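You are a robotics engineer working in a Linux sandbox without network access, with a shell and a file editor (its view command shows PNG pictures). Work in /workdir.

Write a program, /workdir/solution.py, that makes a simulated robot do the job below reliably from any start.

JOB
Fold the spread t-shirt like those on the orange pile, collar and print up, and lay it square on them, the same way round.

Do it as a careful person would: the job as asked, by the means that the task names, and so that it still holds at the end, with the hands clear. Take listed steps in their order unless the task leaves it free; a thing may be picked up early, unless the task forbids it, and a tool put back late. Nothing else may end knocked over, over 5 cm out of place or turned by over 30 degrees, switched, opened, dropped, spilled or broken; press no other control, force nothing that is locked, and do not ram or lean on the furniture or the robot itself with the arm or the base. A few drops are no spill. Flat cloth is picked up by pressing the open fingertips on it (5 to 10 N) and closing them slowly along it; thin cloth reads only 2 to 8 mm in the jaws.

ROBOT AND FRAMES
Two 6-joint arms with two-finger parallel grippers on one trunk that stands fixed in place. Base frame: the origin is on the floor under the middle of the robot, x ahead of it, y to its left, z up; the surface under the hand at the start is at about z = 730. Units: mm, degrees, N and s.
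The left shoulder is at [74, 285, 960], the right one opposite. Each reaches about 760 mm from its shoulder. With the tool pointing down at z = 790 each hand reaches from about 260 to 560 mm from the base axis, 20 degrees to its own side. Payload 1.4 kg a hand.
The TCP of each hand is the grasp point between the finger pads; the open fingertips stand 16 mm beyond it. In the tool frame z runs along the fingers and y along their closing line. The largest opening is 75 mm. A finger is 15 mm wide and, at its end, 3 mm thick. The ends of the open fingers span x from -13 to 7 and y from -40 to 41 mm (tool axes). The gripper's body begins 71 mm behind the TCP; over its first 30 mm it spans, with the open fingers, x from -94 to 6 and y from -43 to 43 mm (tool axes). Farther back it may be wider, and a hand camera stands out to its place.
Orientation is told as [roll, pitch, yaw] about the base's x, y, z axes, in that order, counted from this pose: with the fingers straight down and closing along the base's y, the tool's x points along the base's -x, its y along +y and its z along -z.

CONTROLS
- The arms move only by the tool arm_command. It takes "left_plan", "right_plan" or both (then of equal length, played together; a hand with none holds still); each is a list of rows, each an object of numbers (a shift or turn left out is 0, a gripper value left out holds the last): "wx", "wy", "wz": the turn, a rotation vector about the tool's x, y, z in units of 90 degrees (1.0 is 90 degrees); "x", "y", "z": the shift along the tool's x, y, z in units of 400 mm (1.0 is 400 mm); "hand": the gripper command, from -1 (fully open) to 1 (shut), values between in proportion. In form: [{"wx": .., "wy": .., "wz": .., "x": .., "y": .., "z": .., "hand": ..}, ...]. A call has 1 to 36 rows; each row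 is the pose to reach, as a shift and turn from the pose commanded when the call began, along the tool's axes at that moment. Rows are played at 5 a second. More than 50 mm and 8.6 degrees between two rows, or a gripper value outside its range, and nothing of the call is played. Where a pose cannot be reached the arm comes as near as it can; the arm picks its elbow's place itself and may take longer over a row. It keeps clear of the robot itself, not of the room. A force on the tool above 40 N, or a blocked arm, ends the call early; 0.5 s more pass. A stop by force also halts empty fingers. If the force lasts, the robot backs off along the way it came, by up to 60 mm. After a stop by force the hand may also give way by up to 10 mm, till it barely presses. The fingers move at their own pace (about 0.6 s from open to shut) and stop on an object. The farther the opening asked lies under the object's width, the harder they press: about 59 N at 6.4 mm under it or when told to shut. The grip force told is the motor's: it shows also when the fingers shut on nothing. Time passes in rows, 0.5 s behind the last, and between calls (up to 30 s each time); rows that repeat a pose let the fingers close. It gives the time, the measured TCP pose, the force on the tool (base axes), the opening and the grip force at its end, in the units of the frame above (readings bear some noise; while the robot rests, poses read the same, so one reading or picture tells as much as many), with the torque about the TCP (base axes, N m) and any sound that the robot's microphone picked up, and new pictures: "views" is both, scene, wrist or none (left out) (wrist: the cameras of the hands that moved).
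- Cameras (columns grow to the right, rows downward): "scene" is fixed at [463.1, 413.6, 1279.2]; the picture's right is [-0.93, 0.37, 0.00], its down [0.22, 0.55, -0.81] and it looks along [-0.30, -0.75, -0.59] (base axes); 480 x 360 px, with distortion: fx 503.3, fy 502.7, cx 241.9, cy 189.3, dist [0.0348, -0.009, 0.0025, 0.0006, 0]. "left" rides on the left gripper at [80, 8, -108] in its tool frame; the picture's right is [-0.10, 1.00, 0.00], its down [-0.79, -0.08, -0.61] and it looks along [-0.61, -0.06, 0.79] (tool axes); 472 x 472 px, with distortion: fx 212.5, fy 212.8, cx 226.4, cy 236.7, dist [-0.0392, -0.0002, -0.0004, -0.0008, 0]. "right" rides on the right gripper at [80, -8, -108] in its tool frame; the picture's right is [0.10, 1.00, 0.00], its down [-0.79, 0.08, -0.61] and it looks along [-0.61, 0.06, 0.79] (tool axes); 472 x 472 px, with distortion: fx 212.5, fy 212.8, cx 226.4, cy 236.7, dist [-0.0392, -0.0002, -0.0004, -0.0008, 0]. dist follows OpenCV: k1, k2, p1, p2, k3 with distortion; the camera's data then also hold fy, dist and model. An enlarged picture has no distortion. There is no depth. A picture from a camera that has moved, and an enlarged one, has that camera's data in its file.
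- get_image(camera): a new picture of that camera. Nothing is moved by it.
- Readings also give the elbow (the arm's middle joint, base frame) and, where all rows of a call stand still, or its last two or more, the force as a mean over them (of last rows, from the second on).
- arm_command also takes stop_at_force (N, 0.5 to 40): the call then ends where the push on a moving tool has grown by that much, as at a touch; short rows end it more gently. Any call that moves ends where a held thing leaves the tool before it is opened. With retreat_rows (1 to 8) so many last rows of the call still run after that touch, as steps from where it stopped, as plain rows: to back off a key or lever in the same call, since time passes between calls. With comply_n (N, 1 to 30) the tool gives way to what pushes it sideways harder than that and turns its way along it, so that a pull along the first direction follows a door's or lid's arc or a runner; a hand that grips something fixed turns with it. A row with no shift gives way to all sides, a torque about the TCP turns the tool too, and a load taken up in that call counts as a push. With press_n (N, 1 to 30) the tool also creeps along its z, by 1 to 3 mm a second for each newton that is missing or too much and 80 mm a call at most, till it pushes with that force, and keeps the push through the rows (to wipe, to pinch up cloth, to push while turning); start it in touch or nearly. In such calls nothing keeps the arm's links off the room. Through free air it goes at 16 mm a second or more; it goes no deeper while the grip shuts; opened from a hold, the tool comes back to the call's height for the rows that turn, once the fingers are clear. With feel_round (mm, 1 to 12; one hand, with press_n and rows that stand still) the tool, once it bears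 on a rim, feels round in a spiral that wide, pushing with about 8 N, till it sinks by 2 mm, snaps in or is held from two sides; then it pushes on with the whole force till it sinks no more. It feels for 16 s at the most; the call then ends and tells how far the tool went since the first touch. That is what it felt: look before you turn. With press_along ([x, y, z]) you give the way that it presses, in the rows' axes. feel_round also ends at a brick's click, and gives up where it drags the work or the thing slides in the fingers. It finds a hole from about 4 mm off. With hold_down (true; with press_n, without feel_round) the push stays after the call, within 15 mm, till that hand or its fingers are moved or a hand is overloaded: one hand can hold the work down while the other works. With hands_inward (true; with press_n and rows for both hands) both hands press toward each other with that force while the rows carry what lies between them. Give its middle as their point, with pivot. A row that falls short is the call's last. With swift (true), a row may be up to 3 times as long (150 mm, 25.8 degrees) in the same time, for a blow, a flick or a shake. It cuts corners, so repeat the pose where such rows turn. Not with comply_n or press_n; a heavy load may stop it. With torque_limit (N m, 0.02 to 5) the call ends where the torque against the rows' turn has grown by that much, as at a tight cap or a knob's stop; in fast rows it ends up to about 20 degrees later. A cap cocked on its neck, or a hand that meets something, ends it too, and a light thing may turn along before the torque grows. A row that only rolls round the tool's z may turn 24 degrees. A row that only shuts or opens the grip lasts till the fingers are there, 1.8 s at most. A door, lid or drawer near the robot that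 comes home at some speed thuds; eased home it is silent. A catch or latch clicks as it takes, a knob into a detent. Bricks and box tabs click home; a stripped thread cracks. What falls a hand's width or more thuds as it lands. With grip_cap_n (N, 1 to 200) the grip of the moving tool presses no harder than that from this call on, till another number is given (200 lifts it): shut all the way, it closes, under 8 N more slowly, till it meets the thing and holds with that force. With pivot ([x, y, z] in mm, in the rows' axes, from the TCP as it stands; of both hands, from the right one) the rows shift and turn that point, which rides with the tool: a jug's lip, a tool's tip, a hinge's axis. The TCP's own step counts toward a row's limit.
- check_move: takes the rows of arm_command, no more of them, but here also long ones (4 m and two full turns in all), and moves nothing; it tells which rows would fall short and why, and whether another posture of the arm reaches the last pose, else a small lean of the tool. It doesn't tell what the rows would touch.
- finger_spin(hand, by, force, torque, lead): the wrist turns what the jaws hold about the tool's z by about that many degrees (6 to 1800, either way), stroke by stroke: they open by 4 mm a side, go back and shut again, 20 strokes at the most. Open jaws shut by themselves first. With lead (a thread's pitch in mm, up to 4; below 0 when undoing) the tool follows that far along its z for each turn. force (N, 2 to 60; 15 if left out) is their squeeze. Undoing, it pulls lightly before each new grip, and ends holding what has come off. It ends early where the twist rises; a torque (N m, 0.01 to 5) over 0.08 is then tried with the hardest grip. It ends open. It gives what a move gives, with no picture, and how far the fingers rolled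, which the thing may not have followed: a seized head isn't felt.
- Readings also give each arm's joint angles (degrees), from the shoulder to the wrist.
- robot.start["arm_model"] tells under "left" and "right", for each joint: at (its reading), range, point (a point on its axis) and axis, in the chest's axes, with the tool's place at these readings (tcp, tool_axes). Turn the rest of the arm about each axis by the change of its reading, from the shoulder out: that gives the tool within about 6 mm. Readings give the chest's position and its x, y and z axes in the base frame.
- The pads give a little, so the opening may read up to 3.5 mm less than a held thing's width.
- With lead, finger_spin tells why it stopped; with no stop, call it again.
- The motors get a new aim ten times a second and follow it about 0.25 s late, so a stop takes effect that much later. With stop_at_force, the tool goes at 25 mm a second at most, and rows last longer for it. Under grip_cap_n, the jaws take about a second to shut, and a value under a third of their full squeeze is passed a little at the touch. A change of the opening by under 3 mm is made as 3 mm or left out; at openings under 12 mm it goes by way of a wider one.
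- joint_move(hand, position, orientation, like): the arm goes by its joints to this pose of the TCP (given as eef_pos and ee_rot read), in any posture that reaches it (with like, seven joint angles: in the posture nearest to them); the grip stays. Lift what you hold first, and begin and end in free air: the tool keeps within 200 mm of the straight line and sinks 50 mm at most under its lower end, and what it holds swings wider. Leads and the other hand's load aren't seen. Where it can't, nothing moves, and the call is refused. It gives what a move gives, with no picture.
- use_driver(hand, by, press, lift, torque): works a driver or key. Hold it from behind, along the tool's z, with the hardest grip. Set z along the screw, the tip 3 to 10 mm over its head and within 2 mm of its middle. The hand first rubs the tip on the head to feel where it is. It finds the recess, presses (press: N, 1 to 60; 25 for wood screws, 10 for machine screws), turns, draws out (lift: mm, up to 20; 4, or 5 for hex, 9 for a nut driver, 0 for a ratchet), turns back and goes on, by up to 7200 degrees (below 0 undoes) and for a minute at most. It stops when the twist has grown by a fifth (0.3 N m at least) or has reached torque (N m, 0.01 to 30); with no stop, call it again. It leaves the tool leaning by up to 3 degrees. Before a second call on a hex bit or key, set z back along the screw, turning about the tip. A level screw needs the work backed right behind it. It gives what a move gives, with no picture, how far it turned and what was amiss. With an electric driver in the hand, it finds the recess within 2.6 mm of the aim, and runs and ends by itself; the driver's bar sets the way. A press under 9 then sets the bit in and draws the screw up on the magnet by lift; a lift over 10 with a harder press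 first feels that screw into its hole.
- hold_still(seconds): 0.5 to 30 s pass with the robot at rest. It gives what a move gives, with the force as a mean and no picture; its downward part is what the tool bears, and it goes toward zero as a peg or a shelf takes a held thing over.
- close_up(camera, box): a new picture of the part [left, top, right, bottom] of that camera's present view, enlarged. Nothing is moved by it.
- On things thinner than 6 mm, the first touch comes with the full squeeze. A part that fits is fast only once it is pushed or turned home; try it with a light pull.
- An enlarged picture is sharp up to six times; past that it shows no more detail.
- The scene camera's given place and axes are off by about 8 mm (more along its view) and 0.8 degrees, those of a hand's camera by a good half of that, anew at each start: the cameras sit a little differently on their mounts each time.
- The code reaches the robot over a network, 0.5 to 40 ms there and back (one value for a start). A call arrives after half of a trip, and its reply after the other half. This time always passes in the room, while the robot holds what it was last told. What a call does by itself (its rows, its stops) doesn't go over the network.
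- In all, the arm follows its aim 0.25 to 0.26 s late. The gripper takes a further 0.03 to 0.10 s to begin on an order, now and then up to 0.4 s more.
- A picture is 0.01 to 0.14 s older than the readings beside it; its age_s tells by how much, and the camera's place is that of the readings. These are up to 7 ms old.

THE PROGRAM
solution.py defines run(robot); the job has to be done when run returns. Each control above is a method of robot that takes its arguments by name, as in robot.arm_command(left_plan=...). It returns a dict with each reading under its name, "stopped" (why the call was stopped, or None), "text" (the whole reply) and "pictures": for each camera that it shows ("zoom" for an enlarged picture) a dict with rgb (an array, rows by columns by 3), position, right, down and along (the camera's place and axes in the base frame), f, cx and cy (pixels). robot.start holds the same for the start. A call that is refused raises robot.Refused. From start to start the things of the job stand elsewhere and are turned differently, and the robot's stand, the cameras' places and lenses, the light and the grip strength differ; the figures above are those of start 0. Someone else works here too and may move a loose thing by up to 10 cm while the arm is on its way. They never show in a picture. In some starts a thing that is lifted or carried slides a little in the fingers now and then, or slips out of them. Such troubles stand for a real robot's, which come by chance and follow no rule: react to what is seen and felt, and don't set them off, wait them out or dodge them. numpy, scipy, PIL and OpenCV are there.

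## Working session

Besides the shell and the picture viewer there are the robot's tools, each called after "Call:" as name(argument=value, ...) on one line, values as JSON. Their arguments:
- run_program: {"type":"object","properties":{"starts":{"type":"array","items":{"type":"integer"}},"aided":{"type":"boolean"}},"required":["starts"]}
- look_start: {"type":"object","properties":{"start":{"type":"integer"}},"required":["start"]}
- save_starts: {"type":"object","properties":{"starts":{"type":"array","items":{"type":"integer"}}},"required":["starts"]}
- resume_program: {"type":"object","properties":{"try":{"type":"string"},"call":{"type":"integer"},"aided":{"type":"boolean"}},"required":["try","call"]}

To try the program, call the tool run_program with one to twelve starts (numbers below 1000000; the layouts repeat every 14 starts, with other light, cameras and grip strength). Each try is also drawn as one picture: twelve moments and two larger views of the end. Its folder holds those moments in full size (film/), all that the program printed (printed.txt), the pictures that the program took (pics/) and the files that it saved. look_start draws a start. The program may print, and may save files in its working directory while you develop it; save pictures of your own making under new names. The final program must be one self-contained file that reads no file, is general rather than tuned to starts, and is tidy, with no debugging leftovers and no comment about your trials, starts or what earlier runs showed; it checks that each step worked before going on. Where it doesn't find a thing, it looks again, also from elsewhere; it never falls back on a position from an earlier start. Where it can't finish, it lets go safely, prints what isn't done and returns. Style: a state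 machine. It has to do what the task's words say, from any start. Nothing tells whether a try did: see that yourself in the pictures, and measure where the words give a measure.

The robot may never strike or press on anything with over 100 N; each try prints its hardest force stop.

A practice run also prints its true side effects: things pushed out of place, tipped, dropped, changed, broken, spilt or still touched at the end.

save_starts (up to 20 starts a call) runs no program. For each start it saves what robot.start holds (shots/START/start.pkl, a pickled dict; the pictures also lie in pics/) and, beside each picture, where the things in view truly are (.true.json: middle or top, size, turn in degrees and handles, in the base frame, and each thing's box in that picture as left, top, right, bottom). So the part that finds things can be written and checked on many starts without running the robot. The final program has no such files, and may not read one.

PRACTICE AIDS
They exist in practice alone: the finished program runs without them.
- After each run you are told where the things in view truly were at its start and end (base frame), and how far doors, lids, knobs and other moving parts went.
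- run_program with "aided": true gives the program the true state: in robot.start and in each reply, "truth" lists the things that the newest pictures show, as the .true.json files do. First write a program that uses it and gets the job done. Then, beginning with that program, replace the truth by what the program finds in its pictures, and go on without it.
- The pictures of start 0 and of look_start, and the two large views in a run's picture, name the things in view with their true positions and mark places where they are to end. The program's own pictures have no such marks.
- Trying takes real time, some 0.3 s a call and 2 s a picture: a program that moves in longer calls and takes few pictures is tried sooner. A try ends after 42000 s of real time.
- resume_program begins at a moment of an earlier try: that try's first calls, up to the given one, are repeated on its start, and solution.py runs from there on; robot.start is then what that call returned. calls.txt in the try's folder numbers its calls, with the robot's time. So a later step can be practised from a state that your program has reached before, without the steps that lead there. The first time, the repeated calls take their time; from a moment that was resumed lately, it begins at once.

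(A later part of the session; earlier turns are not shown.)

```bash
cd /workdir && cat p5_job.py
```

```text
# ---------------------------------------------------------------- the job

PILE_TOP = TABLE + 60
PILE_FORM = [187.0, 166.0, PILE_TOP - 4]
SQUARE = np.array([(-1, -1), (1, -1), (1, 1), (-1, 1)]) * 90.0
WIDTH, DEPTH, THICKNESS = 170.0, 182.0, 30.0  # of the folded shirt
FOLD = WIDTH / 2
TOLERANCE = 25.0
SURVEY_SPOTS = [(440, 30), (490, 110), (400, -50)]
PILE_SPOTS = [(360, -420), (460, -320), (330, -550)]
MOST_DRAGS, MOST_SETBACKS = 8, 5

# Sliding the spread shirt: the middle of its weight, its radius of gyration, and where a fingertip may drag it.
MIDDLE, GYRATION = np.array([185.0, 0.0]), 140.0
DRAG_SPOTS = [(50, 35), (60, 100), (100, 160), (125, 195), (170, 115), (235, 115), (300, 115), (365, 115), (365, 40)]
READY_ANGLE = 42.0

# Turning it over: the grips on the fold line, and the hands' way as (x, z) on either side of y = WORK_Y.
FLIP_GRIPS, FLIP_OPENING = {"left": (368.0, FOLD + 5), "right": (60.0, FOLD + 5)}, 50.0
WORK_Y = 105.0
HANG = (222.0, 1045.0)
LAY = [(245.0, 1022.0), (400.0, 895.0), (510.0, 785.0), (552.0, 748.0)]

# A grip on an edge: its place, the edge's outward direction, the hand's yaw, how far in it bites,
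# the angle by which the outer finger dips below the inner one, and how far friction holds the hand back.
Edge = namedtuple("Edge", "uv outward yaw bite dip lag", defaults=[0.0, 0.0])
# The point of the shirt that a hand holds, and how far off the expected place that hand saw the shirt.
Hold = namedtuple("Hold", "uv offset")
EDGE_OPENING = 48.0
RETRIES = (7.0, 13.0)  # how much deeper the fingers bite after a miss
SIDE_EDGES = {"left": Edge(np.array([370.0, HALF_BODY]), 90, 0, 27), "right": Edge(np.array([130.0, 221.4]), 58, -32, 30)}
SIDE_LOOP = {"left": 7.0, "right": 17.0}  # cloth taken up by the fold's round

# Halving: the grips on the shoulders, with v counted from the side fold.
SHOULDER_EDGES = {"left": Edge(np.array([20.0, -7.0]), 135, -135, 22, 3, 10), "right": Edge(np.array([20.0, 7.0]), 220, -50, 22)}
# Yaw, tilt and roll that keep the hands apart while they hold both shoulders.
WAITING = (-15, 42, -15)
RISING = {"left": (-25, 33, -10), "right": (30, 14, 22)}
ALOFT = {"left": (5, 15, -33), "right": (18, 24, 30)}
LANDING = {"left": (3, 20, -30), "right": (20, 28, 30)}
# The shoulders' way, as distance from the hem and height: the draw, on to the top of the arc, and down.
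DRAW, ARC_UP, ARC_DOWN, LANDED = (292, 110), [(185, 110), (140, 112)], [(95, 98), (60, 62)], (30, 20)
HEM_Y = 100.0  # the hem is drawn this far, into both hands' reach
LEAD = {"left": -5.0, "right": 5.0}  # each hand's pull along the strip in the draw
SPREAD = {"left": 6.0, "right": -16.0}  # each hand's pull across the strip, which keeps it taut

# Carrying: the bite on the fold, then the way as place, height, twist and roll of the hand.
BITE_ROLL, BITE_SLIDE, BITE_CLEARANCE = 40.0, 32.0, 4.0
# Places count from the pile's collar, heights from the table; the twist is a share of the whole turn.
CARRYING = [((-105, -160), 35, 0.1, 35), ((-125, -45), 50, 0.55, 18), ((-80, 7), 112, 0.95, -10), ((-20, 7), 140, 1, -15)]
# Places count from the pile's fold, heights from its top; the hand stays high until the shirt's end is over the edge.
LAYING = [((-146, 7), 92, -10), ((-84, 7), 85, 5), ((-50, 7), 55, 22), ((-32, 7), 28, 35), ((-20, 7), 18, 40)]
TRAIL = 4.0  # degrees by which the shirt trails the turning hand
HANGING = np.array([(-170, -110), (10, -110), (10, 110), (-170, 110)], float)  # what the carried shirt hides, from the grip

# Smoothing: where each stroke begins, counted from the fold, and its direction; none may catch in the neck opening.
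STROKES = [((-70, 10), 90), ((-70, -10), -90), ((-78, 55), 170), ((-78, -55), -170)]
STROKE_OPENING, STROKE_HEIGHT, STROKE_FORCE, STROKE_ROLL = 15.0, 6.0, 5.0, 8.0

# The form that each state works on, its nominal sizes, and the directions in which it may lie.
FORMS = {"shift": (spread_shape, [], range(-180, 180, 6)),
         "side": (flipped_shape, [FOLD] * 2, range(60, 121, 6)),
         "halve": (strip_shape, [FOLD] * 4, range(60, 121, 6)),
         "carry": (folded_shape, [DEPTH, WIDTH, CLOTH + 12], range(-204, -59, 6))}
LEFT_TO_DO = {**dict.fromkeys(("survey", "shift", "flip"), "the shirt is not folded"),
              **dict.fromkeys(("side", "halve"), "the shirt is only partly folded"),
              **dict.fromkeys(("carry", "lay"), "the folded shirt is not on the pile"),
              **dict.fromkeys(("smooth", "inspect"), "the shirt does not lie smooth and square on the pile")}


def attitude(yaw, skew, tilt, roll):
    return tool(yaw + skew, 0, roll) @ turn([0, -tilt, 0])


def dragged(pose, spots, moves, steps=8):
    """Middle and direction of the spread shirt after a fingertip has dragged each spot by each move."""
    finger, middle = np.array(spots, float), np.tile(place(pose, MIDDLE), (len(spots), 1))
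    angle, step = np.full(len(spots), pose[2]), moves / steps
    for _ in range(steps):
        arm = finger - middle
        spin = (arm[:, 0] * step[:, 1] - arm[:, 1] * step[:, 0]) / (GYRATION ** 2 + (arm ** 2).sum(1))
        c, s = np.cos(spin), np.sin(spin)
        finger = finger + step
        middle = finger - np.c_[c * arm[:, 0] - s * arm[:, 1], s * arm[:, 0] + c * arm[:, 1]]
        angle = angle + np.degrees(spin)
    return middle, angle


def find_folded(view, form):
    """The folded shirt of about this form that a view shows print up, or None; the print tells which end is which."""
    pose = search([view], *folded_shape(np.r_[0, 0, 0, form]), range(0, 360, 10), 6.0)[0]
    middle = place(pose, (form[0] / 2, 0))
    ink = view.ink(middle, form[2])
    if ink is None:
        return None
    angle = wrap(pose[2] + 90 * np.round(wrap(bearing(ink - middle) - pose[2]) / 90))
    return np.r_[middle - heading(angle) * form[0] / 2, angle, form]


def find_again(shape, guess, spread, views, swing=18):
    """Measure a known thing, searching for it if it is not where it was; also tells how well it matches."""
    if likeness(views, *shape(guess)) < 0.6:
        pose = search(views, *shape(np.r_[0, 0, 0, guess[3:]]), guess[2] + np.arange(-swing, swing + 1, 6))[0]
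        guess = np.r_[pose, guess[3:]]
    found = fit(shape, guess, spread, views, rough=20.0)[0]
    return found, likeness(views, *shape(found))


class Job:
    """The state machine: each state is a method that returns the name of the next."""

    def __init__(self, robot):
        self.hands = Hands(robot)
        self.arms = self.hands.arms
        self.first = self.hands.views(robot.start)
        self.shape, self.shirt = spread_shape, None
        self.pile = None
        self.drags, self.setbacks = 0, []

    def step(self, state):
        """Carry out one state; trouble leads to recover, and too much of it to give_up."""
        try:
            return getattr(self, state)()
        except (Trouble, self.hands.robot.Refused) as trouble:
            print(f"{state}: {trouble}")
            self.note("TROUBLE", trouble)
            self.setbacks.append(state)
            if state == "give_up":
                return None
            return "recover" if len(self.setbacks) < MOST_SETBACKS else "give_up"

    def note(self, *things):
        pass

    def note_look(self, *cameras):
        pass

    # ------------------------------------------------------------ seeing

    def look_at(self, sights):
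        """Pictures from each hand's (point, yaw, distance)."""
        poses = {side: self.arms[side].viewing(*sight) for side, sight in sights.items()}
        self.hands.go(poses, dict.fromkeys(poses, OPEN), rest=1)
        return self.hands.look(*poses)

    def overview(self, middle, distance=400.0):
        x, y = np.clip(middle, (380, -60), (500, 120))
        return self.look_at({"left": (at((x, y + 150), CLOTH), -10, distance),
                             "right": (at((x, y - 150), CLOTH), 10, distance)}) + self.hands.look("scene")

    @property
    def pile_middle(self):
        return place(self.pile, (self.pile[3] / 2, 0))

    def without_pile(self, views):
        for view in views:
            for z in (TABLE, PILE_TOP):
                view.ignore(self.pile_middle + SQUARE, z)
        return views

    def outline(self, shirt=None):
        return self.shape(self.shirt if shirt is None else shirt)

    def middle(self):
        polygon = self.outline()[0]
        return (polygon.min(0) + polygon.max(0)) / 2

    def locate(self, views, spread, swing=18):
        """Find the shirt in the form that it should have by now, and measure that form."""
        shirt, like = find_again(self.shape, self.shirt, spread, views, swing)
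        self.note("located", shirt, like, likeness(views, *self.outline()))
        if like < 0.6:
            raise Trouble("the shirt does not look as it should")
        self.shirt = shirt

    def track(self, view):
        """The shirt's pose as one hand's camera sees it from close by, leaving out what the other hand holds up."""
        form = self.shirt[3:]
        self.without_pile([view])
        holding = [arm for arm in self.arms.values() if arm.holds]
        for arm in holding:
            view.ignore(place(np.r_[arm.tip[:2], self.shirt[2]], SQUARE), CLOTH)
        pose = fit(lambda p: self.shape(np.r_[p, form]), self.shirt[:3], (7, 7, 1.5), [view])[0]
        like = likeness([view], *self.outline(np.r_[pose, form]), reach=280)
        self.note("tracked", view.arm.side, pose - self.shirt[:3], like)
        if like < 0.45 and not holding:
            raise Trouble("the shirt has been moved")
        return np.r_[pose, form]

    def pile_view(self, middle, second=False):
        return self.look_at({"right": (at(middle, PILE_TOP), *((-50, 270) if second else (0, 340)))})[0]

    def find_pile(self):
        """Measure the pile's top shirt, looking first where the pile was last seen."""
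        for spot in ([] if self.pile is None else [self.pile_middle]) + PILE_SPOTS:
            views = [self.pile_view(spot)]
            views[0].ignore(*self.outline())
            guess = find_folded(views[0], PILE_FORM)
            if guess is None:
                continue
            views.append(self.pile_view(place(guess, (guess[3] / 2, 0)), second=True))
            views[1].ignore(*self.outline())
            pile = fit(folded_shape, guess, [20, 20, 10, 10, 10, 2], views)[0]
            self.note("pile", pile, likeness(views, *folded_shape(pile)))
            if likeness(views, *folded_shape(pile)) > 0.75:
                self.pile = pile
                return
        raise Trouble("the pile is not to be seen")

    def follow_pile(self):
        """Look past the hanging shirt, and measure the pile anew if it has been moved meanwhile."""
        view = self.hands.look("right")[0]
        for z in (CLOTH, PILE_TOP):
            view.ignore(place(np.r_[self.arms["right"].tip[:2], self.pile[2]], HANGING), z)
        self.note("pile in place", likeness([view], *folded_shape(self.pile)))
        if likeness([view], *folded_shape(self.pile)) < 0.8:
            pile, like = find_again(folded_shape, self.pile, [40, 40, 10, 1, 1, 1], [view])
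            if like > 0.9:
                self.pile = pile

    def find_laid(self):
        """Measure the shirt that has been laid on the pile; it lies higher than those below, and so looks larger."""
        views = [self.pile_view(self.pile_middle), self.pile_view(self.pile_middle, second=True)]
        guess = find_folded(views[0], self.pile[3:] + (0, 0, THICKNESS))
        if guess is None:
            raise Trouble("no print shows on top of the pile")
        rise = fit(folded_shape, guess, [20, 20, 8, 1, 1, 40], views, rough=20.0)[0][5] - self.pile[5]
        laid = fit(folded_shape, guess, [20, 20, 8, 15, 15, 1], views, rough=20.0)[0]
        self.note("laid", laid - self.pile, rise, likeness(views, *folded_shape(laid)))
        if rise < THICKNESS / 2 or likeness(views, *folded_shape(laid)) < 0.7:
            raise Trouble("no folded shirt has come to lie on the pile")
        return laid

    def find_hem(self, hem):
        """The frame at the middle of the hem, as the left hand sees it while the shoulders hang over it."""
        def end(p):
            return place(p, [(-300, -p[3]), (0, -p[3]), (0, p[3]), (-300, p[3])]), CLOTH + 6

        view, half = self.hands.look("left")[0], self.shirt[[4, 6]].mean()
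        view.keep_edges(place(hem, [(-120, -half - 45), (50, -half - 45), (50, half + 45), (-120, half + 45)]), CLOTH)
        found, _, agree = fit(end, np.r_[hem, half], [15, 18, 4, 3], [view], rough=20.0)
        self.note("hem", found[:3], found[:3] - hem, agree, len(view.edge))
        return found[:3] if agree[0] > 0.7 else hem

    # ------------------------------------------------------------ handling

    def approach(self, side, pose):
        p, R = pose
        return [self.arms[side].holding(p + R @ FINGERTIP + UP * lift, R) for lift in (HOVER + 40, HOVER)]

    def hover(self, poses):
        """Bring the open hands over these poses; returns each one's picture."""
        if not all(poses.values()):
            raise Trouble("the shirt lies out of reach")
        self.hands.move({side: self.approach(side, pose) for side, pose in poses.items()}, dict.fromkeys(poses, OPEN), rest=1)
        return dict(zip(poses, self.hands.look(*poses)))

    def pinch(self, poses, opening, slides):
        """Press the fingertips on the cloth and close them along it, each hand sliding as told meanwhile.

        Returns where the fingertips' middle lay before.
        """
        self.hands.go({side: raised(pose, 48) for side, pose in poses.items()}, dict.fromkeys(poses, opening))
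        self.hands.press(poses, PINCH_FORCE)
        like = max(likeness([view], *self.outline(), reach=280) for view in self.without_pile(self.hands.look(*poses)))
        self.note("pressed", like)
        if like < 0.4:
            raise Trouble("the shirt has been moved")
        before = {side: self.arms[side].tip[:2] for side in poses}
        shares = np.linspace(0, 1, 6)[1:]
        self.hands.slide({side: np.outer(shares, at(slides[side], 0)) for side in poses},
                         dict.fromkeys(poses, opening * (1 - shares)))
        self.hands.grip(dict.fromkeys(poses, SHUT))
        self.note_look(*poses)
        return before

    def check_hold(self, sides, complaint="the cloth slipped from the fingers"):
        if not all(self.arms[side].holds for side in sides):
            raise Trouble(complaint)

    def sweep_in(self, edges):
        """Pinch the cloth at its edge: one finger bears on it, the other sweeps the edge in from the table."""
        def poses_at(points):
            return {side: self.arms[side].touching(at(points[side] + outward[side] * (EDGE_OPENING / 2 - edge.bite), CLOTH),
                                                   wrap(self.shirt[2] + edge.yaw),
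                                                   roll=edge.dip * np.sign(wrap(edge.yaw - edge.outward)))
                    for side, edge in edges.items()}
< truncated lines 289-361 >
...r the fold of the halved shirt and close the other on it from above."""
        arm, yaw, out = self.arms["right"], self.shirt[2] + 90, heading(self.shirt[2])
        across, spot = tool(yaw, 0, BITE_ROLL)[:, 1] * OPEN / 2, place(self.shirt, (self.shirt[3] + 15, 0))
        if depth_in(folded_shape(self.pile)[0], [spot])[0] > -35:
            raise Trouble("the fold lies too close to the pile")
        pose = arm.touching(at(spot, TABLE + 1) + across, yaw, roll=BITE_ROLL)
        self.track(self.hover({"right": pose})["right"])
        self.hands.go({"right": raised(pose, 45)})
        self.hands.press({"right": pose}, 3.0)
        skimming = raised(pose, arm.tip[2] - (pose[0] + pose[1] @ FINGERTIP)[2] + BITE_CLEARANCE)
        self.hands.go({"right": raised(skimming, 12)})
        self.hands.go({"right": skimming})
        self.note_look("right")
        self.hands.go({"right": (skimming[0] - at(out, 0) * BITE_SLIDE, skimming[1])}, step=12.0)
        shares = np.linspace(0, 1, 7)[1:]
        p, R = arm.goal
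        self.hands.send({"right": arm.aims([(p - across * (1, 1, 0.75) * share, R) for share in shares])},
                        {"right": OPEN * (1 - shares)})
        self.hands.grip({"right": SHUT})
        self.note_look("right")
        arm.goal = arm.pose
        self.check_hold(["right"], "the fingers did not catch the fold")

    def stroke(self, start, direction):
        """Smooth the laid shirt: one finger holds it down while the other, a little higher, brushes outward."""
        arm, sign = self.arms["right"], 1 if direction % 360 < 180 else -1
        pose = arm.touching(at(start, PILE_TOP + STROKE_HEIGHT), direction % 180 - 90, roll=sign * STROKE_ROLL)
        if pose is None:
            return
        p, R = pose
        widths = np.linspace(STROKE_OPENING, OPEN, 7)[1:]
        self.hands.go({"right": raised((p, R), 55)}, {"right": STROKE_OPENING})
        self.hands.press({"right": (p, R)}, STROKE_FORCE)
        self.hands.slide({"right": [sign * R[:, 1] * (width - STROKE_OPENING) / 2 for width in widths]}, {"right": widths})
        self.hands.go({"right": raised(arm.goal, 55)}, step=28.0)

    def let_go(self):
        """Set down what is held, open the hands and take them up and apart."""
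        def move_tips(shifts):
            self.hands.go({side: self.arms[side].holding(self.arms[side].tip + shift, self.arms[side].goal[1])
                           for side, shift in shifts.items()}, step=25.0)

        def drop(tip):
            over_pile = self.pile is not None and np.linalg.norm(tip[:2] - self.pile_middle) < 190
            return UP * min((PILE_TOP if over_pile else TABLE) + 30 - tip[2], 3)

        holding = {side: drop(arm.tip) for side, arm in self.arms.items() if arm.opening < 10}
        if holding:
            move_tips(holding)
            self.hands.grip(dict.fromkeys(holding, 40.0))
        for level, apart in ((TABLE + 70, 0), (PILE_TOP + 110, 50)):
            move_tips({side: (0, sign * apart, max(level - self.arms[side].tip[2], 0)) for side, sign in zip(SIDES, (1, -1))})
        self.hands.reset()
        self.hands.go(PARK, dict.fromkeys(SIDES, OPEN))

    # ------------------------------------------------------------ states

    def survey(self):
        first, self.first = self.first, []
        for spot in SURVEY_SPOTS:
            views = self.overview(spot)
            pose = search(views, mirrored(PATTERN), CLOTH, range(-180, 180, 6))[0]
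            self.shirt = fit(spread_shape, pose, [40, 40, 10], views, rough=20.0)[0]
            self.note("spread", self.shirt, likeness(views, *self.outline()))
            if likeness(views, *self.outline()) > 0.5:
                break
        else:
            raise Trouble("no spread shirt is to be seen")
        x, y = np.clip(place(self.shirt, MIDDLE), (380, -60), (480, 120))
        views += self.look_at({"left": (at((x, y + 130), CLOTH), -70, 340), "right": (at((x, y - 130), CLOTH), 70, 340)})
        views += self.look_at({"left": (at((x + 60, y + 150), CLOTH), 35, 280),
                               "right": (at((x - 40, y - 150), CLOTH), -30, 280)})
        self.shirt, errors, agree = fit(spread_shape, self.shirt, [40, 40, 10], first + views, learn=True)
        self.note("calibrated", self.shirt, agree, *errors.values())
        if any(share < 0.6 for share, view in zip(agree, first + views) if view.arm and len(view.edge) > 60):
            raise Trouble("the pictures of the shirt do not agree")
        for arm, error in errors.items():
            arm.error = error
            arm.goal = arm.pose
        self.find_pile()
        return "shift"

    def shift(self):
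        self.locate(self.without_pile(self.overview(self.middle())), [40, 40, 10], swing=60)
        if self.ready_to_flip():
            return "flip"
        middle = place(self.shirt, MIDDLE)
        goal = np.array([np.clip(middle[0], 445, 470), max(np.clip(middle[1], 0, 100), self.pile_middle[1] + 360)])
        spots = np.array([(u, v * sign) for u, v in DRAG_SPOTS for sign in (1, -1)], float)
        moves = np.array([heading(a) * d for a in range(0, 360, 10) for d in range(40, 281, 20)])
        uv, move = np.repeat(spots, len(moves), 0), np.tile(moves, (len(spots), 1))
        xy = place(self.shirt, uv)
        ends, angles = dragged(self.shirt, xy, move)
        length = np.linalg.norm(move, axis=1)
        pushing = ((mirrored(PATTERN)[:, None] - uv) * local(np.r_[0, 0, self.shirt[2]], move)).sum(2).max(0) / length
        cost = ((((ends - goal) / [18, 45]) ** 2).sum(1) + (wrap(angles - READY_ANGLE) / 7) ** 2
                + (length / 120) ** 2 + (pushing / 90) ** 2)
        self.drags += 1
        for k in np.argsort(cost)[:400 if self.drags <= MOST_DRAGS else 0]:
            for side, arm in self.arms.items():
                yaw = bearing(xy[k] + move[k] / 2 - arm.base[:2])
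                route = [arm.touching(at(xy[k] + move[k] * share, CLOTH), yaw, 34) for share in (0, 0.5, 1)]
                if all(route) and min(p[0] for p, _ in route) > 265:
                    self.note("drag", side, uv[k], move[k], ends[k], angles[k], cost[k])
                    self.drag(side, route)
                    self.shirt = np.r_[place(np.r_[ends[k], angles[k]], -MIDDLE), angles[k]]
                    return "shift"
        raise Trouble("the shirt cannot be slid within reach")

    def flip(self):
        poses = self.flip_poses(dict.fromkeys(SIDES, self.shirt))
        closer = self.flip_poses({side: self.track(view) for side, view in self.hover(poses).items()})
        self.pinch({side: closer[side] or poses[side] for side in SIDES}, FLIP_OPENING, dict.fromkeys(SIDES, (0, 0)))
        self.check_hold(SIDES, "the fingers did not catch the cloth")
        left, right = (self.arms[side].tip[:2] for side in SIDES)
        middle, angle, half = (left + right) / 2, bearing(left - right), np.linalg.norm(left - right) / 2 + 1.5

        def follow(stations, **pace):
            self.hands.move({side: [self.arms[side].holding(at(xy + sign * half * heading(yaw), z), tool(yaw))
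                                    for xy, z, yaw in stations] for side, sign in zip(SIDES, (1, -1))}, **pace)
            self.check_hold(SIDES)

        hang = np.array([HANG[0], WORK_Y])
        follow([(middle, 790, angle)], step=25.0)
        follow([(middle + (hang - middle) * share, z, angle + (90 - angle) * spun)
                for share, z, spun in ((0, 900, 0.2), (0.2, 1000, 0.6), (0.5, HANG[1], 0.9), (1, HANG[1], 1))], step=32.0, rest=2)
        self.note_look("scene")
        follow([(np.array([x, WORK_Y]), z, 90) for x, z in LAY], step=27.0)
        self.release(45.0, lift=10.0)
        self.shape = flipped_shape
        self.shirt = np.array([LAY[-1][0] + 27 - FOLD, WORK_Y - 215, 90, FOLD, FOLD])
        return "side"

    def side(self):
        self.locate(self.without_pile(self.overview((400, self.middle()[1]))), [30, 30, 8, 15, 15])
        top, bottom = np.clip(WIDTH - self.shirt[3:5] - (0, 4), FOLD - 9, (FOLD + 5, FOLD + 2))
        holds = self.take_edges(SIDE_EDGES, 1.0)
        self.shirt[:2] += np.mean([self.arms[side].tip[:2] - place(self.shirt, uv) - offset
                                   for side, (uv, offset) in holds.items()], axis=0)
        routes = {}
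        for side, edge in SIDE_EDGES.items():
            u, v = edge.uv - heading(edge.outward) * edge.bite
            fold = top + (bottom - top) * u / LENGTH + SIDE_LOOP[side]
            routes[side] = [self.arms[side].holding(
                at(place(self.shirt, (u, fold + (v - fold) * np.cos(a))), CLOTH + 14 * a / np.pi + max(v - fold, 35) * 0.75 * np.sin(a)),
                tool(self.shirt[2] + edge.yaw * np.cos(a))) for a in np.radians([40, 65, 90, 115, 140, 160, 180])]
        self.hands.move(routes, step=25.0)
        self.release(36.0, heading(self.shirt[2] - 90) * 40)
        self.shape, self.shirt = strip_shape, np.r_[self.shirt, top, bottom]
        return "halve"

    def halve(self):
        self.locate(self.without_pile(self.overview(self.middle())), [20, 20, 5, 8, 8, 20, 20])
        top, bottom = (self.shirt[5:7] - self.shirt[3:5]) / 2
        width = self.shirt[3:7].sum() / 2
        holds = self.take_shoulders()
        self.note("grips", *[x for hold in holds.values() for x in hold])
        shoulders = np.mean([hold.uv[0] for hold in holds.values()])
        line = np.r_[place(self.shirt, (0, top)), self.shirt[2] + np.degrees((bottom - top) / LENGTH)]
        draw = LENGTH - (HEM_Y - line[1]) / heading(line[2])[1]
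        hem = np.r_[place(line, (LENGTH - draw, 0)), line[2]]

        def station(side, back, height, attitudes, lead=0):
            """A hand that holds the cloth nearer to the collar keeps farther from the fold, so that both sides are taut."""
            u, v = holds[side].uv
            back, height = (back, height) + unit(np.array([back - DEPTH, height])) * (shoulders - u + lead * LEAD[side])
            return self.arms[side].holding(at(place(hem, (-back, v - top + SPREAD[side])), CLOTH + height),
                                           attitude(hem[2] - 90, *attitudes[side]))

        def follow(stations, **pace):
            self.hands.move({side: [station(side, *point) for point in stations] for side in SIDES}, step=25.0, **pace)
            self.check_hold(SIDES)

        lifted = LENGTH - draw - shoulders + 15
        follow([(lifted, 35, RISING, 1), ((lifted + DRAW[0]) / 2, DRAW[1] * 0.7, ALOFT, 1), (*DRAW, ALOFT, 1), (*DRAW, ALOFT, 1)]
               + [(*point, ALOFT) for point in ARC_UP], rest=1)
        hem = self.find_hem(hem)
        follow([(*point, ALOFT) for point in ARC_DOWN] + [(*LANDED, LANDING)])
        self.release(36.0, heading(hem[2]) * 15, 25.0)
        self.shape = folded_shape
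        self.shirt = np.r_[hem[:2], hem[2] - 180, DEPTH, width + 4, CLOTH + 12]
        self.hands.go({"left": self.arms["left"].holding(self.arms["left"].tip + (0, 150, 60), tool(-10))})
        self.hands.go({"left": PARK["left"]})
        return "carry"

    def carry(self):
        self.find_pile()
        views = [view for yaw, ahead in ((0, 0), (45, 40))
                 for view in self.look_at({"right": (at(place(self.shirt, (DEPTH / 2 + ahead, 0)), CLOTH), yaw, 290)})]
        self.locate(self.without_pile(views), [20, 20, 5, 12, 8, 1])
        self.bite()
        arm = self.arms["right"]
        yaw, spin = self.shirt[2] + 90, wrap(self.pile[2] - self.shirt[2]) - TRAIL
        self.note("bite", *((self.shirt[3], 0) + local(self.shirt, arm.tip[:2]) * (-1, 1)))
        route = ([(arm.tip[:2] + heading(self.shirt[2]) * 25, 25, 0, BITE_ROLL)]
                 + [(place(self.pile, uv), *rest) for uv, *rest in CARRYING])
        self.hands.move({"right": [arm.holding(at(xy, TABLE + z), tool(yaw + spin * share, 0, roll)) for xy, z, share, roll in route]},
                        step=28.0, rest=1)
        self.check_hold(["right"])
        return "lay"

    def lay(self):
        arm = self.arms["right"]
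        self.follow_pile()

        def laying(uv, z, most):
            """The hand rolls toward the robot no farther than the robot's stand allows."""
            tip = at(place(self.pile, np.add(uv, (self.pile[3], 0))), PILE_TOP + z)
            for roll in np.arange(most, -36, -5):
                R = tool(self.pile[2] + 90 - TRAIL, 0, roll)
                if arm.clears(tip - R @ FINGERTIP, R):
                    break
            return arm.holding(tip, R)

        self.hands.move({"right": [laying(*point) for point in LAYING]}, step=20.0)
        self.check_hold(["right"])
        self.note_look("right", "scene")
        self.hands.grip({"right": 40.0})
        p, R = arm.goal
        back = p + R @ FINGERTIP - R[:, 2] * 40 + at(heading(self.pile[2]), 0) * 8
        self.hands.move({"right": [arm.holding(back, R), arm.holding(back + UP * 90, R)]}, step=20.0)
        return "smooth"

    def smooth(self):
        laid = self.find_laid()
        for uv, direction in STROKES:
            self.stroke(place(laid, np.add(uv, (laid[3], 0))), laid[2] + direction)
        return "inspect"

    def inspect(self):
        laid = self.find_laid()
        self.hands.go(PARK)
        self.note_look("scene")
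        top, below = (local(self.pile, folded_shape(shirt)[0]) for shirt in (laid, self.pile))
        edges = np.abs(np.r_[top.min(0) - below.min(0), top.max(0) - below.max(0)]).max()
        size = np.abs(laid[3:5] - self.pile[3:5]).max()
        verdict = "Done" if max(edges, size) <= TOLERANCE else "Not done neatly"
        print(f"{verdict}: the shirt lies on the pile, its size off by {size:.0f} mm and its edges by up to {edges:.0f} mm")
        return None

    def recover(self):
        """Let go, see what form the shirt is in, and go on from there."""
        self.let_go()
        if self.pile is None:
            return "survey"
        for spot in SURVEY_SPOTS:
            views, found = self.without_pile(self.overview(spot)), []
            for state, (shape, sizes, angles) in FORMS.items():
                shirt = np.r_[search(views, *shape(np.r_[0, 0, 0, sizes]), angles)[0], sizes]
                shirt = fit(shape, shirt, [20, 20, 6] + [8] * len(sizes), views, rough=20.0)[0]
                found.append((likeness(views, *shape(shirt)), state, shape, shirt))
            self.note("forms", *[(state, round(like, 2)) for like, state, _, _ in found])
            like, state, shape, shirt = max(found, key=lambda entry: entry[0])
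            if like > 0.75:
                self.shape, self.shirt = shape, shirt
                return state
        return "inspect" if {"carry", "lay", "smooth", "inspect"} & set(self.setbacks) else "give_up"

    def give_up(self):
        print("Not done:", next(LEFT_TO_DO[state] for state in reversed(self.setbacks) if state in LEFT_TO_DO))
        self.let_go()
        return None


def run(robot):
    job, state = Job(robot), "survey"
    while state:
        state = job.step(state)
```

```bash
cd /workdir && sed -n 280,365p p5_job.py
```

```text
            raise Trouble(complaint)

    def sweep_in(self, edges):
        """Pinch the cloth at its edge: one finger bears on it, the other sweeps the edge in from the table."""
        def poses_at(points):
            return {side: self.arms[side].touching(at(points[side] + outward[side] * (EDGE_OPENING / 2 - edge.bite), CLOTH),
                                                   wrap(self.shirt[2] + edge.yaw),
                                                   roll=edge.dip * np.sign(wrap(edge.yaw - edge.outward)))
                    for side, edge in edges.items()}

        outward = {side: heading(self.shirt[2] + edge.outward) for side, edge in edges.items()}
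        points = {side: place(self.shirt, edge.uv) for side, edge in edges.items()}
        poses, offsets = poses_at(points), {}
        for side, view in self.hover(poses).items():
            point = place(self.track(view), edges[side].uv)
            offsets[side] = point - points[side]
            points[side] = point + outward[side] * (view.border(point, outward[side], CLOTH) or 0)
        poses = {side: pose or poses[side] for side, pose in poses_at(points).items()}
        middles = self.pinch(poses, EDGE_OPENING, {side: -outward[side] * (EDGE_OPENING / 2 + edge.lag) for side, edge in edges.items()})
        return {side: Hold(local(self.shirt, middles[side] - outward[side] * EDGE_OPENING / 2 - offsets[side]), offsets[side])
                for side in edges}

    def take_edges(self, edges, thickness):
        """Take these edges; a hand that has caught less than this thickness of cloth tries again, farther in."""
        holds = self.sweep_in(edges)
        for more in RETRIES:
            again = {side: edge._replace(bite=edge.bite + more, lag=edge.lag + more) for side, edge in edges.items()
                     if self.arms[side].opening < thickness}
            if again:
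                self.note("again", *again)
                self.hands.grip(dict.fromkeys(again, EDGE_OPENING))
                self.hands.go({side: raised(self.arms[side].goal, 40) for side in again}, step=25.0)
                holds.update(self.sweep_in(again))
        self.check_hold(edges, "the fingers did not catch the cloth")
        return holds

    def take_shoulders(self):
        """Take the strip by both shoulders: the left hand first, which then leans back to make room for the right."""
        def take(side, fold):
            edge = SHOULDER_EDGES[side]
            return self.take_edges({side: edge._replace(uv=edge.uv + (0, fold))}, 2.0)

        left = self.arms["left"]
        self.hands.go({"right": PARK["right"]})
        holds = take("left", self.shirt[5])
        self.hands.go({"left": left.holding(left.tip + UP * 14, attitude(self.shirt[2] - 90, *WAITING))})
        return {**holds, **take("right", -self.shirt[3])}

    def release(self, opening, sweep=(0, 0), lift=0.0):
        """Let go with both hands, brush over what was pinched so that it falls flat, and rise."""
        self.check_hold(SIDES)
        self.note_look(*SIDES, "scene")
        self.hands.grip(dict.fromkeys(SIDES, opening))
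        goals = {side: arm.goal for side, arm in self.arms.items()}
        self.hands.move({side: [self.arms[side].holding(p + R @ FINGERTIP + at(np.multiply(sweep, share), z), R)
                                for share, z in ((0.5, lift), (1, lift), (1.1, 35), (0.5, 110))]
                         for side, (p, R) in goals.items()}, step=28.0)

    def drag(self, side, route):
        other = SIDES[side == "left"]
        self.hands.go({side: raised(route[0], HOVER), other: PARK[other]}, {side: SHUT})
        self.hands.press({side: route[0]}, 4.0)
        arm = self.arms[side]
        depth = arm.told[0][2] - arm.nudged(*route[0], -arm.error[:6])[0][2]
        told = [arm.nudged(*raised(pose, depth), -arm.error[:6]) for pose in route[1:]]
        self.hands.send(subdivide({side: arm.told}, {side: told}, 22.0, 7.5))
        arm.goal = route[-1]
        self.hands.go({side: raised(route[-1], HOVER)}, step=35.0)

    def flip_poses(self, shirts):
        return {side: self.arms[side].touching(at(place(shirt, FLIP_GRIPS[side]), CLOTH), wrap(shirt[2]))
                for side, shirt in shirts.items()}

    def ready_to_flip(self):
        poses = self.flip_poses(dict.fromkeys(SIDES, self.shirt))
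        if not all(poses.values()) or gap(self.arms, poses) < 45 or any(R[2, 2] > -0.92 for _, R in poses.values()):
            return False
        closer = {side: (p + (0, inward, 0), R) for (side, (p, R)), inward in zip(poses.items(), (-10, 10))}
        return self.hands.possible({side: self.approach(side, pose) + [pose] for side, pose in closer.items()})

    def bite(self):
        """Slide one finger under the fold of the halved shirt and close the other on it from above."""
        arm, yaw, out = self.arms["right"], self.shirt[2] + 90, heading(self.shirt[2])
        across, spot = tool(yaw, 0, BITE_ROLL)[:, 1] * OPEN / 2, place(self.shirt, (self.shirt[3] + 15, 0))
        if depth_in(folded_shape(self.pile)[0], [spot])[0] > -35:
            raise Trouble("the fold lies too close to the pile")
```

```bash
cd /workdir && cat p1_head.py p2_arm.py p4_motion.py
```

```text
"""Fold a spread t-shirt and lay it on the pile of folded ones.

The shirt lies print up.  The steps, each checked in the hand cameras' pictures:

  survey   find the shirt and the pile; calibrate both arms on the shirt's outline
  shift    slide the shirt under a fingertip until both hands can reach one fold line
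  flip     lift it by that line and lay it down crosswise, print down, that side folded in
  side     fold the other side in
  halve    fold the shoulders over onto the hem, so that the print is up again
  carry    take it by that fold and bring it round to the pile's collar end
  lay      draw it onto the pile and let go
  smooth   stroke it flat
  inspect  compare it with the pile

A step that goes wrong leads to recover, which lets go, looks again and goes on from the form
that the shirt is in; if that does not help, give_up lets go and tells what is left to do.

Units are mm and degrees.  On the shirt, u runs from the collar to the hem and v across.
"""
from collections import namedtuple

import cv2
import numpy as np
from scipy.spatial.transform import Rotation

SIDES = ("left", "right")
UP = np.array([0.0, 0.0, 1.0])
TABLE = 730.0
CLOTH = TABLE + 3.0

# Half of the garment's pattern as (u, v), from the back of the neck round to the hem.
PATTERN = np.array([(15, 0), (10.6, 32.6), (0, 50.2), (11, 61.3), (48.7, 151), (89.3, 224),
                    (103.7, 238), (184.7, 187), (165.8, 149), (400, 148)])
LENGTH, HALF_BODY = PATTERN[-1]


class Trouble(Exception):
    """A step cannot be carried out."""


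# ---------------------------------------------------------------- geometry

def unit(v):
    return v / np.linalg.norm(v)


def cross(a, b):
    return np.array([a[1] * b[2] - a[2] * b[1], a[2] * b[0] - a[0] * b[2], a[0] * b[1] - a[1] * b[0]])


def wrap(degrees):
    return (degrees + 180.0) % 360.0 - 180.0


def heading(degrees):
    return np.array([np.cos(np.radians(degrees)), np.sin(np.radians(degrees))])


def bearing(v):
    return np.degrees(np.arctan2(v[1], v[0]))


def turn(vector):
    """Rotation matrix of a rotation vector in degrees."""
    return cv2.Rodrigues(np.radians(np.asarray(vector, float)))[0]


def turn_of(matrix):
    return Rotation.from_matrix(matrix).as_rotvec(degrees=True)


def tool(yaw, tilt=0.0, roll=0.0):
    """Tool axes: fingers down, rolled about the finger's width, tilted about the closing line, yawed."""
    return turn([0, 0, yaw]) @ turn([0, -tilt, 0]) @ turn([roll, 0, 0]) @ np.diag([-1.0, 1.0, -1.0])


def at(xy, z):
    return np.array([xy[0], xy[1], z], float)


def place(pose, uv):
    """Base-frame xy of points given in the frame (x, y, direction of u)."""
    c, s = heading(pose[2])
    return np.asarray(uv, float) @ np.array([[c, s], [-s, c]]) + pose[:2]


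def local(pose, xy):
    c, s = heading(pose[2])
    return (np.asarray(xy, float) - pose[:2]) @ np.array([[c, -s], [s, c]])


# ---------------------------------------------------------------- arms

JOINTS = [0, 1, 3, 4, 5, 6]
FINGERTIP = np.array([-3.0, 0.0, 16.0])
CAMERA = np.array([85.0, 0.0, -112.0])
SIGHT = unit(np.array([-0.2, 0.0, 1.0]))  # the middle of what a hand camera sees past the fingers
SHELF = np.array([(-500, -440, 0), (150, 440, 850)], float)  # the robot's own stand
FOOT_RADIUS, FOOT_TOP = 45.0, 960.0
FRICTION_LAG = np.array([0.3, 1.1, 0.8, 0.9, 0.75, 0.9])  # degrees by which each joint trails its command
COMPLIANCE = np.array([0.65, 0.65, 0.65, 1.7, 3.0, 3.0])  # degrees by which each joint yields to 1 N m
HAND_BALLS = np.array([(0, 0, 0, 12), (-12, 0, -40, 25), (-45, 0, -85, 50), (-45, 45, -70, 38), (-45, -45, -70, 38),
                       (-44, 0, -125, 35), (10, 0, -124, 10), (45, 0, -118, 10), (*CAMERA, 24)], float)


class Arm:
    """One arm: closed-form kinematics, its calibration, and the pose it was last told."""

    def __init__(self, side, start):
        self.side = side
        model = start["arm_model"][side]
        chest, axes = np.array(start["chest position"]), np.array(start["chest axes"]).T
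        points = np.array(model["point"])[JOINTS] @ axes.T + chest
        lines = np.array(model["axis"])[JOINTS] @ axes.T
        tcp, R = axes @ model["tcp"] + chest, axes @ np.array(model["tool_axes"]).T
        wrist = points[5] + lines[5] * ((points[4] - points[5]) @ lines[5])
        self.base = points[0]
        self.shoulder = np.linalg.norm((points[1] - points[0])[:2]), points[1][2]
        self.links = [np.linalg.norm(b - a) for a, b in zip(points[1:4], (points[2], points[3], wrist))]
        self.wrist = R.T @ (wrist - tcp)
        angles, _, own = self.posture(tcp, R)
        sign = np.sign((own * lines).sum(1))
        ends = sign[:, None] * (np.array(model["range"])[JOINTS] - np.array(model["at"])[JOINTS, None])
        self.limits = np.sort(ends, axis=1) + angles[:, None]
        self.error = np.zeros(12)  # six joint offsets, then the camera mount's turn and shift
        self.lag = np.zeros(6)
        self.read(start)
        self.told = self.goal = self.reading

    def posture(self, p, R):
        """Joint angles, points and axes for a tool pose; out of reach, the arm is straight."""
        upper, fore, neck = self.links
        wrist, z = p + R @ self.wrist, R[:, 2]
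        out = unit(at(wrist - self.base, 0))
        across = cross(UP, out)
        drop = unit(z - across * (z @ across))
        shoulder = at(self.base + out * self.shoulder[0], self.shoulder[1])
        end = wrist - neck * drop
        span = np.linalg.norm(end - shoulder)
        bend = np.arccos(np.clip((span ** 2 - upper ** 2 - fore ** 2) / (2 * upper * fore), -1, 1))
        first = (np.arctan2((end - shoulder) @ out, (end - shoulder)[2])
                 - np.arctan2(fore * np.sin(bend), upper + fore * np.cos(bend)))
        elbow = shoulder + upper * (np.sin(first) * out + np.cos(first) * UP)
        swing = cross(across, drop)
        angles = wrap(np.degrees([np.arctan2(out[1], out[0]), first, bend,
                                  np.arctan2(drop @ out, drop[2]) - first - bend,
                                  np.arctan2(cross(drop, z) @ swing, drop @ z),
                                  np.arctan2(cross(swing, R[:, 0]) @ z, swing @ R[:, 0])]))
        return (angles, np.array([self.base, shoulder, elbow, end, wrist, wrist]),
                np.array([UP, across, across, across, swing, z]))

    def clears(self, p, R):
        """True if the pose keeps the hand off the robot's stand and off the foot of its own arm."""
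        centres = p + HAND_BALLS[:, :3] @ R.T
        stand = np.linalg.norm(centres - np.clip(centres, *SHELF), axis=1)
        foot = np.linalg.norm(centres - np.clip(centres, at(self.base, 0), at(self.base, FOOT_TOP)), axis=1) - FOOT_RADIUS
        return bool(np.all(np.minimum(stand, foot) > HAND_BALLS[:, 3] + 10))

    def reaches(self, p, R):
        """True if the pose is clear and leaves room at every joint."""
        angles = self.posture(p, R)[0]
        return bool(self.clears(p, R) and angles[2] > 30 and np.all(angles > self.limits[:, 0] + 7)
                    and np.all(angles < self.limits[:, 1] - 7))

    def leanings(self, p, R):
        axis = cross(unit(at(p - self.base, 0)), UP)
        return (turn(axis * lean) @ R for lean in sorted(range(-40, 70, 2), key=abs))

    def touching(self, tip, yaw, most=46, roll=0.0):
        """The most upright pose with the fingertips at tip and room above it, or None."""
        for tilt in sorted(range(-30, most + 1, 2), key=abs):
            R = tool(yaw, 0, roll) @ turn([0, -tilt, 0])
            p = tip - R @ FINGERTIP + UP * 10 * abs(R[2, 0])
            if all(self.reaches(p + UP * lift, R) for lift in (-25, 0, 60)):
                return p, R
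        return None

    def holding(self, tip, R):
        """The pose with the fingertips at tip, leaned from R in the arm's plane no more than it takes."""
        for leaned in self.leanings(tip, R):
            if self.reaches(tip - leaned @ FINGERTIP, leaned):
                return tip - leaned @ FINGERTIP, leaned
        raise Trouble(f"the {self.side} hand cannot reach {np.round(tip)}")

    def viewing(self, point, yaw, distance):
        """A pose from which the hand's camera has the point in plain view."""
        for R in self.leanings(point, tool(yaw)):
            p = point - R @ (SIGHT * distance + CAMERA)
            if self.reaches(p, R):
                return p, R
        raise Trouble(f"the {self.side} camera cannot be brought over {np.round(point)}")

    def balls(self, p, R):
        """Centres and radii of balls that cover the arm."""
        _, (_, shoulder, elbow, end, wrist, _), axes = self.posture(p, R)
        chain = np.vstack([np.linspace(shoulder, elbow, 5), np.linspace(elbow, end, 7), wrist, wrist + 40 * axes[4]])
        return (np.vstack([chain, p + HAND_BALLS[:, :3] @ R.T]),
                np.r_[[42] * 5, [35] * 6, 45, 40, 40, HAND_BALLS[:, 3]])

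    def twists(self, p, R, point):
        """6 x 6: the turn (degrees) of the tool and the shift of a point on it, per degree of each joint."""
        _, points, axes = self.posture(p, R)
        return np.vstack([axes.T, np.radians(np.cross(axes, point - points)).T])

    def nudged(self, p, R, joints):
        step = self.twists(p, R, p) @ joints
        return p + step[3:], turn(step[:3]) @ R

    def read(self, reply):
        R = Rotation.from_euler("xyz", reply[self.side + "_ee_rot"], degrees=True).as_matrix() @ tool(0)
        self.reading = np.array(reply[self.side + "_eef_pos"], float), R
        self.angles = reply[self.side + "_joint angles"]
        self.opening = reply[self.side + "_opening"]
        self.force = np.array(reply[self.side + "_force"], float)

    @property
    def pose(self):
        """Where the tool truly is."""
        return self.nudged(*self.reading, self.error[:6])

    @property
    def tip(self):
        p, R = self.pose
        return p + R @ FINGERTIP

    @property
    def holds(self):
        """True if the fingers are shut with cloth between them."""
        return 0.3 < self.opening < 10

    def aims(self, poses):
        """What to command for these true poses, allowing for the joints' offsets and friction."""
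        before, result = self.posture(*self.pose)[0], []
        for p, R in poses:
            angles = self.posture(p, R)[0]
            self.lag = np.clip(self.lag + wrap(angles - before), -FRICTION_LAG, FRICTION_LAG)
            result.append(self.nudged(p, R, self.lag - self.error[:6]))
            before = angles
        return result

    def bearing_down(self, pose, force):
        """The command that, instead of this one, pushes the fingertips straight down with this much more force."""
        lever = np.degrees(self.twists(*self.reading, self.reading[0] + self.reading[1] @ FINGERTIP)[5]) / 1000
        return self.nudged(*pose, -COMPLIANCE * lever * force)

    def row(self, p, R):
        shift = self.told[1].T @ (p - self.told[0]) / 400
        spin = turn_of(self.told[1].T @ R) / 90
        return {key: float(value) for key, value in zip(("x", "y", "z", "wx", "wy", "wz"), (*shift, *spin))}


def gap(arms, poses):
    """The least distance between the two arms in these poses."""
    (a, ra), (b, rb) = (arms[side].balls(*poses[side]) for side in SIDES)
    return (np.linalg.norm(a[:, None] - b, axis=2) - ra[:, None] - rb).min()


# ---------------------------------------------------------------- motion

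OPEN, SHUT = 75.0, 0.0
HOVER = 85.0
PINCH_FORCE = 7.0
PARK = {"left": (np.array([310.0, 430.0, 990.0]), tool(0, 5)), "right": (np.array([310.0, -430.0, 990.0]), tool(0, 5))}


def raised(pose, lift):
    return pose[0] + UP * lift, pose[1]


def subdivide(starts, routes, step, spin):
    """Rows through the routes' poses, the same number for each hand, none longer than step and spin."""
    paths, last = {side: [] for side in routes}, dict(starts)
    for poses in zip(*routes.values()):
        legs = {side: (p - last[side][0], turn_of(last[side][1].T @ R)) for side, (p, R) in zip(routes, poses)}
        count = max(max(np.linalg.norm(shift) / step, np.linalg.norm(w) / spin) for shift, w in legs.values())
        for side, (shift, w) in legs.items():
            p, R = last[side]
            shares = np.linspace(0, 1, max(1, int(np.ceil(count))) + 1)[1:]
            paths[side] += [(p + shift * share, R @ turn(w * share)) for share in shares]
        last = dict(zip(routes, poses))
    return paths


class Hands:
    """Both arms, moved through true poses in the base frame."""

    def __init__(self, robot):
        self.robot = robot
        self.arms = {side: Arm(side, robot.start) for side in SIDES}

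    def views(self, reply):
        return [View(picture, self.arms.get(name)) for name, picture in reply["pictures"].items()]

    def look(self, *cameras):
        return [view for camera in cameras for view in self.views(self.robot.get_image(camera=camera))]

    def send(self, paths, openings=None):
        """Command these poses row by row; an opening is one width or a width for each row."""
        count = len(next(iter(paths.values())))
        for first in range(0, count, 36):
            plans = {side: [self.arms[side].row(*pose) for pose in path[first:first + 36]]
                     for side, path in paths.items()}
            for side, opening in (openings or {}).items():
                for row, width in zip(plans[side], np.broadcast_to(opening, count)[first:]):
                    row["hand"] = float(1 - 2 * width / OPEN)
            reply = self.robot.arm_command(**{side + "_plan": plan for side, plan in plans.items()})
            for arm in self.arms.values():
                arm.read(reply)
            ended_early = reply["stopped"] or next((key for key in reply if "out of reach" in key), None)
            for side, path in paths.items():
                self.arms[side].told = self.arms[side].reading if ended_early else path[first:first + 36][-1]
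            if ended_early:
                for side in paths:
                    self.arms[side].goal = self.arms[side].pose
                raise Trouble(ended_early)

    def move(self, routes, openings=None, step=42.0, spin=7.5, rest=0):
        """Go through each hand's poses in straight lines."""
        paths = subdivide({side: self.arms[side].goal for side in routes}, routes, step, spin)
        aims = {side: self.arms[side].aims(path + path[-1:] * rest) for side, path in paths.items()}
        for side, route in routes.items():
            self.arms[side].goal = route[-1]
        self.send(subdivide({side: self.arms[side].told for side in routes}, aims, 49.0, 8.4), openings)

    def possible(self, routes):
        """True if the robot itself sees no trouble in going through these poses."""
        plans = {side + "_plan": [arm.row(*arm.nudged(*pose, -arm.error[:6])) for pose in routes[side]]
                 for side, arm in self.arms.items()}
        return "fall short" not in self.robot.check_move(**plans)["text"]

    def go(self, poses, openings=None, **pace):
        self.move({side: [pose] for side, pose in poses.items()}, openings, **pace)

    def reset(self):
        """Command each arm, in free air, to where it reads, so that its commanded pose is known exactly."""
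        for side, arm in self.arms.items():
            p, R = arm.told = arm.reading
            orientation = Rotation.from_matrix(R @ tool(0).T).as_euler("xyz", degrees=True)
            arm.read(self.robot.joint_move(hand=side, position=p.tolist(), orientation=orientation.tolist(), like=arm.angles))
            arm.goal = arm.pose

    def grip(self, openings):
        self.send({side: [self.arms[side].told] * np.size(width) for side, width in openings.items()}, openings)

    def slide(self, shifts, openings):
        """Shift hands that bear on something, a row for each shift, without changing their push."""
        paths = {side: [(self.arms[side].told[0] + shift, self.arms[side].told[1]) for shift in rows] for side, rows in shifts.items()}
        for side, rows in shifts.items():
            self.arms[side].goal = self.arms[side].goal[0] + rows[-1], self.arms[side].goal[1]
        self.send(paths, openings)

    def press(self, poses, force):
        """Come down from above onto these poses and bear on what lies there with about this force."""
        self.go({side: raised(pose, 25) for side, pose in poses.items()}, step=28.0)
        self.go({side: raised(pose, 12) for side, pose in poses.items()})
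        arms = [self.arms[side] for side in poses]
        idle = {arm: np.clip(arm.force[2], -1, 3) for arm in arms}
        aims = {arm.side: arm.aims([raised(poses[arm.side], 3)]) for arm in arms}
        for arm in arms:
            arm.goal = poses[arm.side]
            aims[arm.side].append(arm.bearing_down(aims[arm.side][0], force))
        for _ in range(4):
            self.send(subdivide({arm.side: arm.told for arm in arms}, aims, 12.0, 4.0))
            short = {arm: np.clip(force + idle[arm] - arm.force[2], -4, 4) for arm in arms}
            if max(map(abs, short.values())) < 2.0:
                break
            aims = {arm.side: [arm.bearing_down(arm.told, 0.8 * short[arm])] for arm in arms}
```

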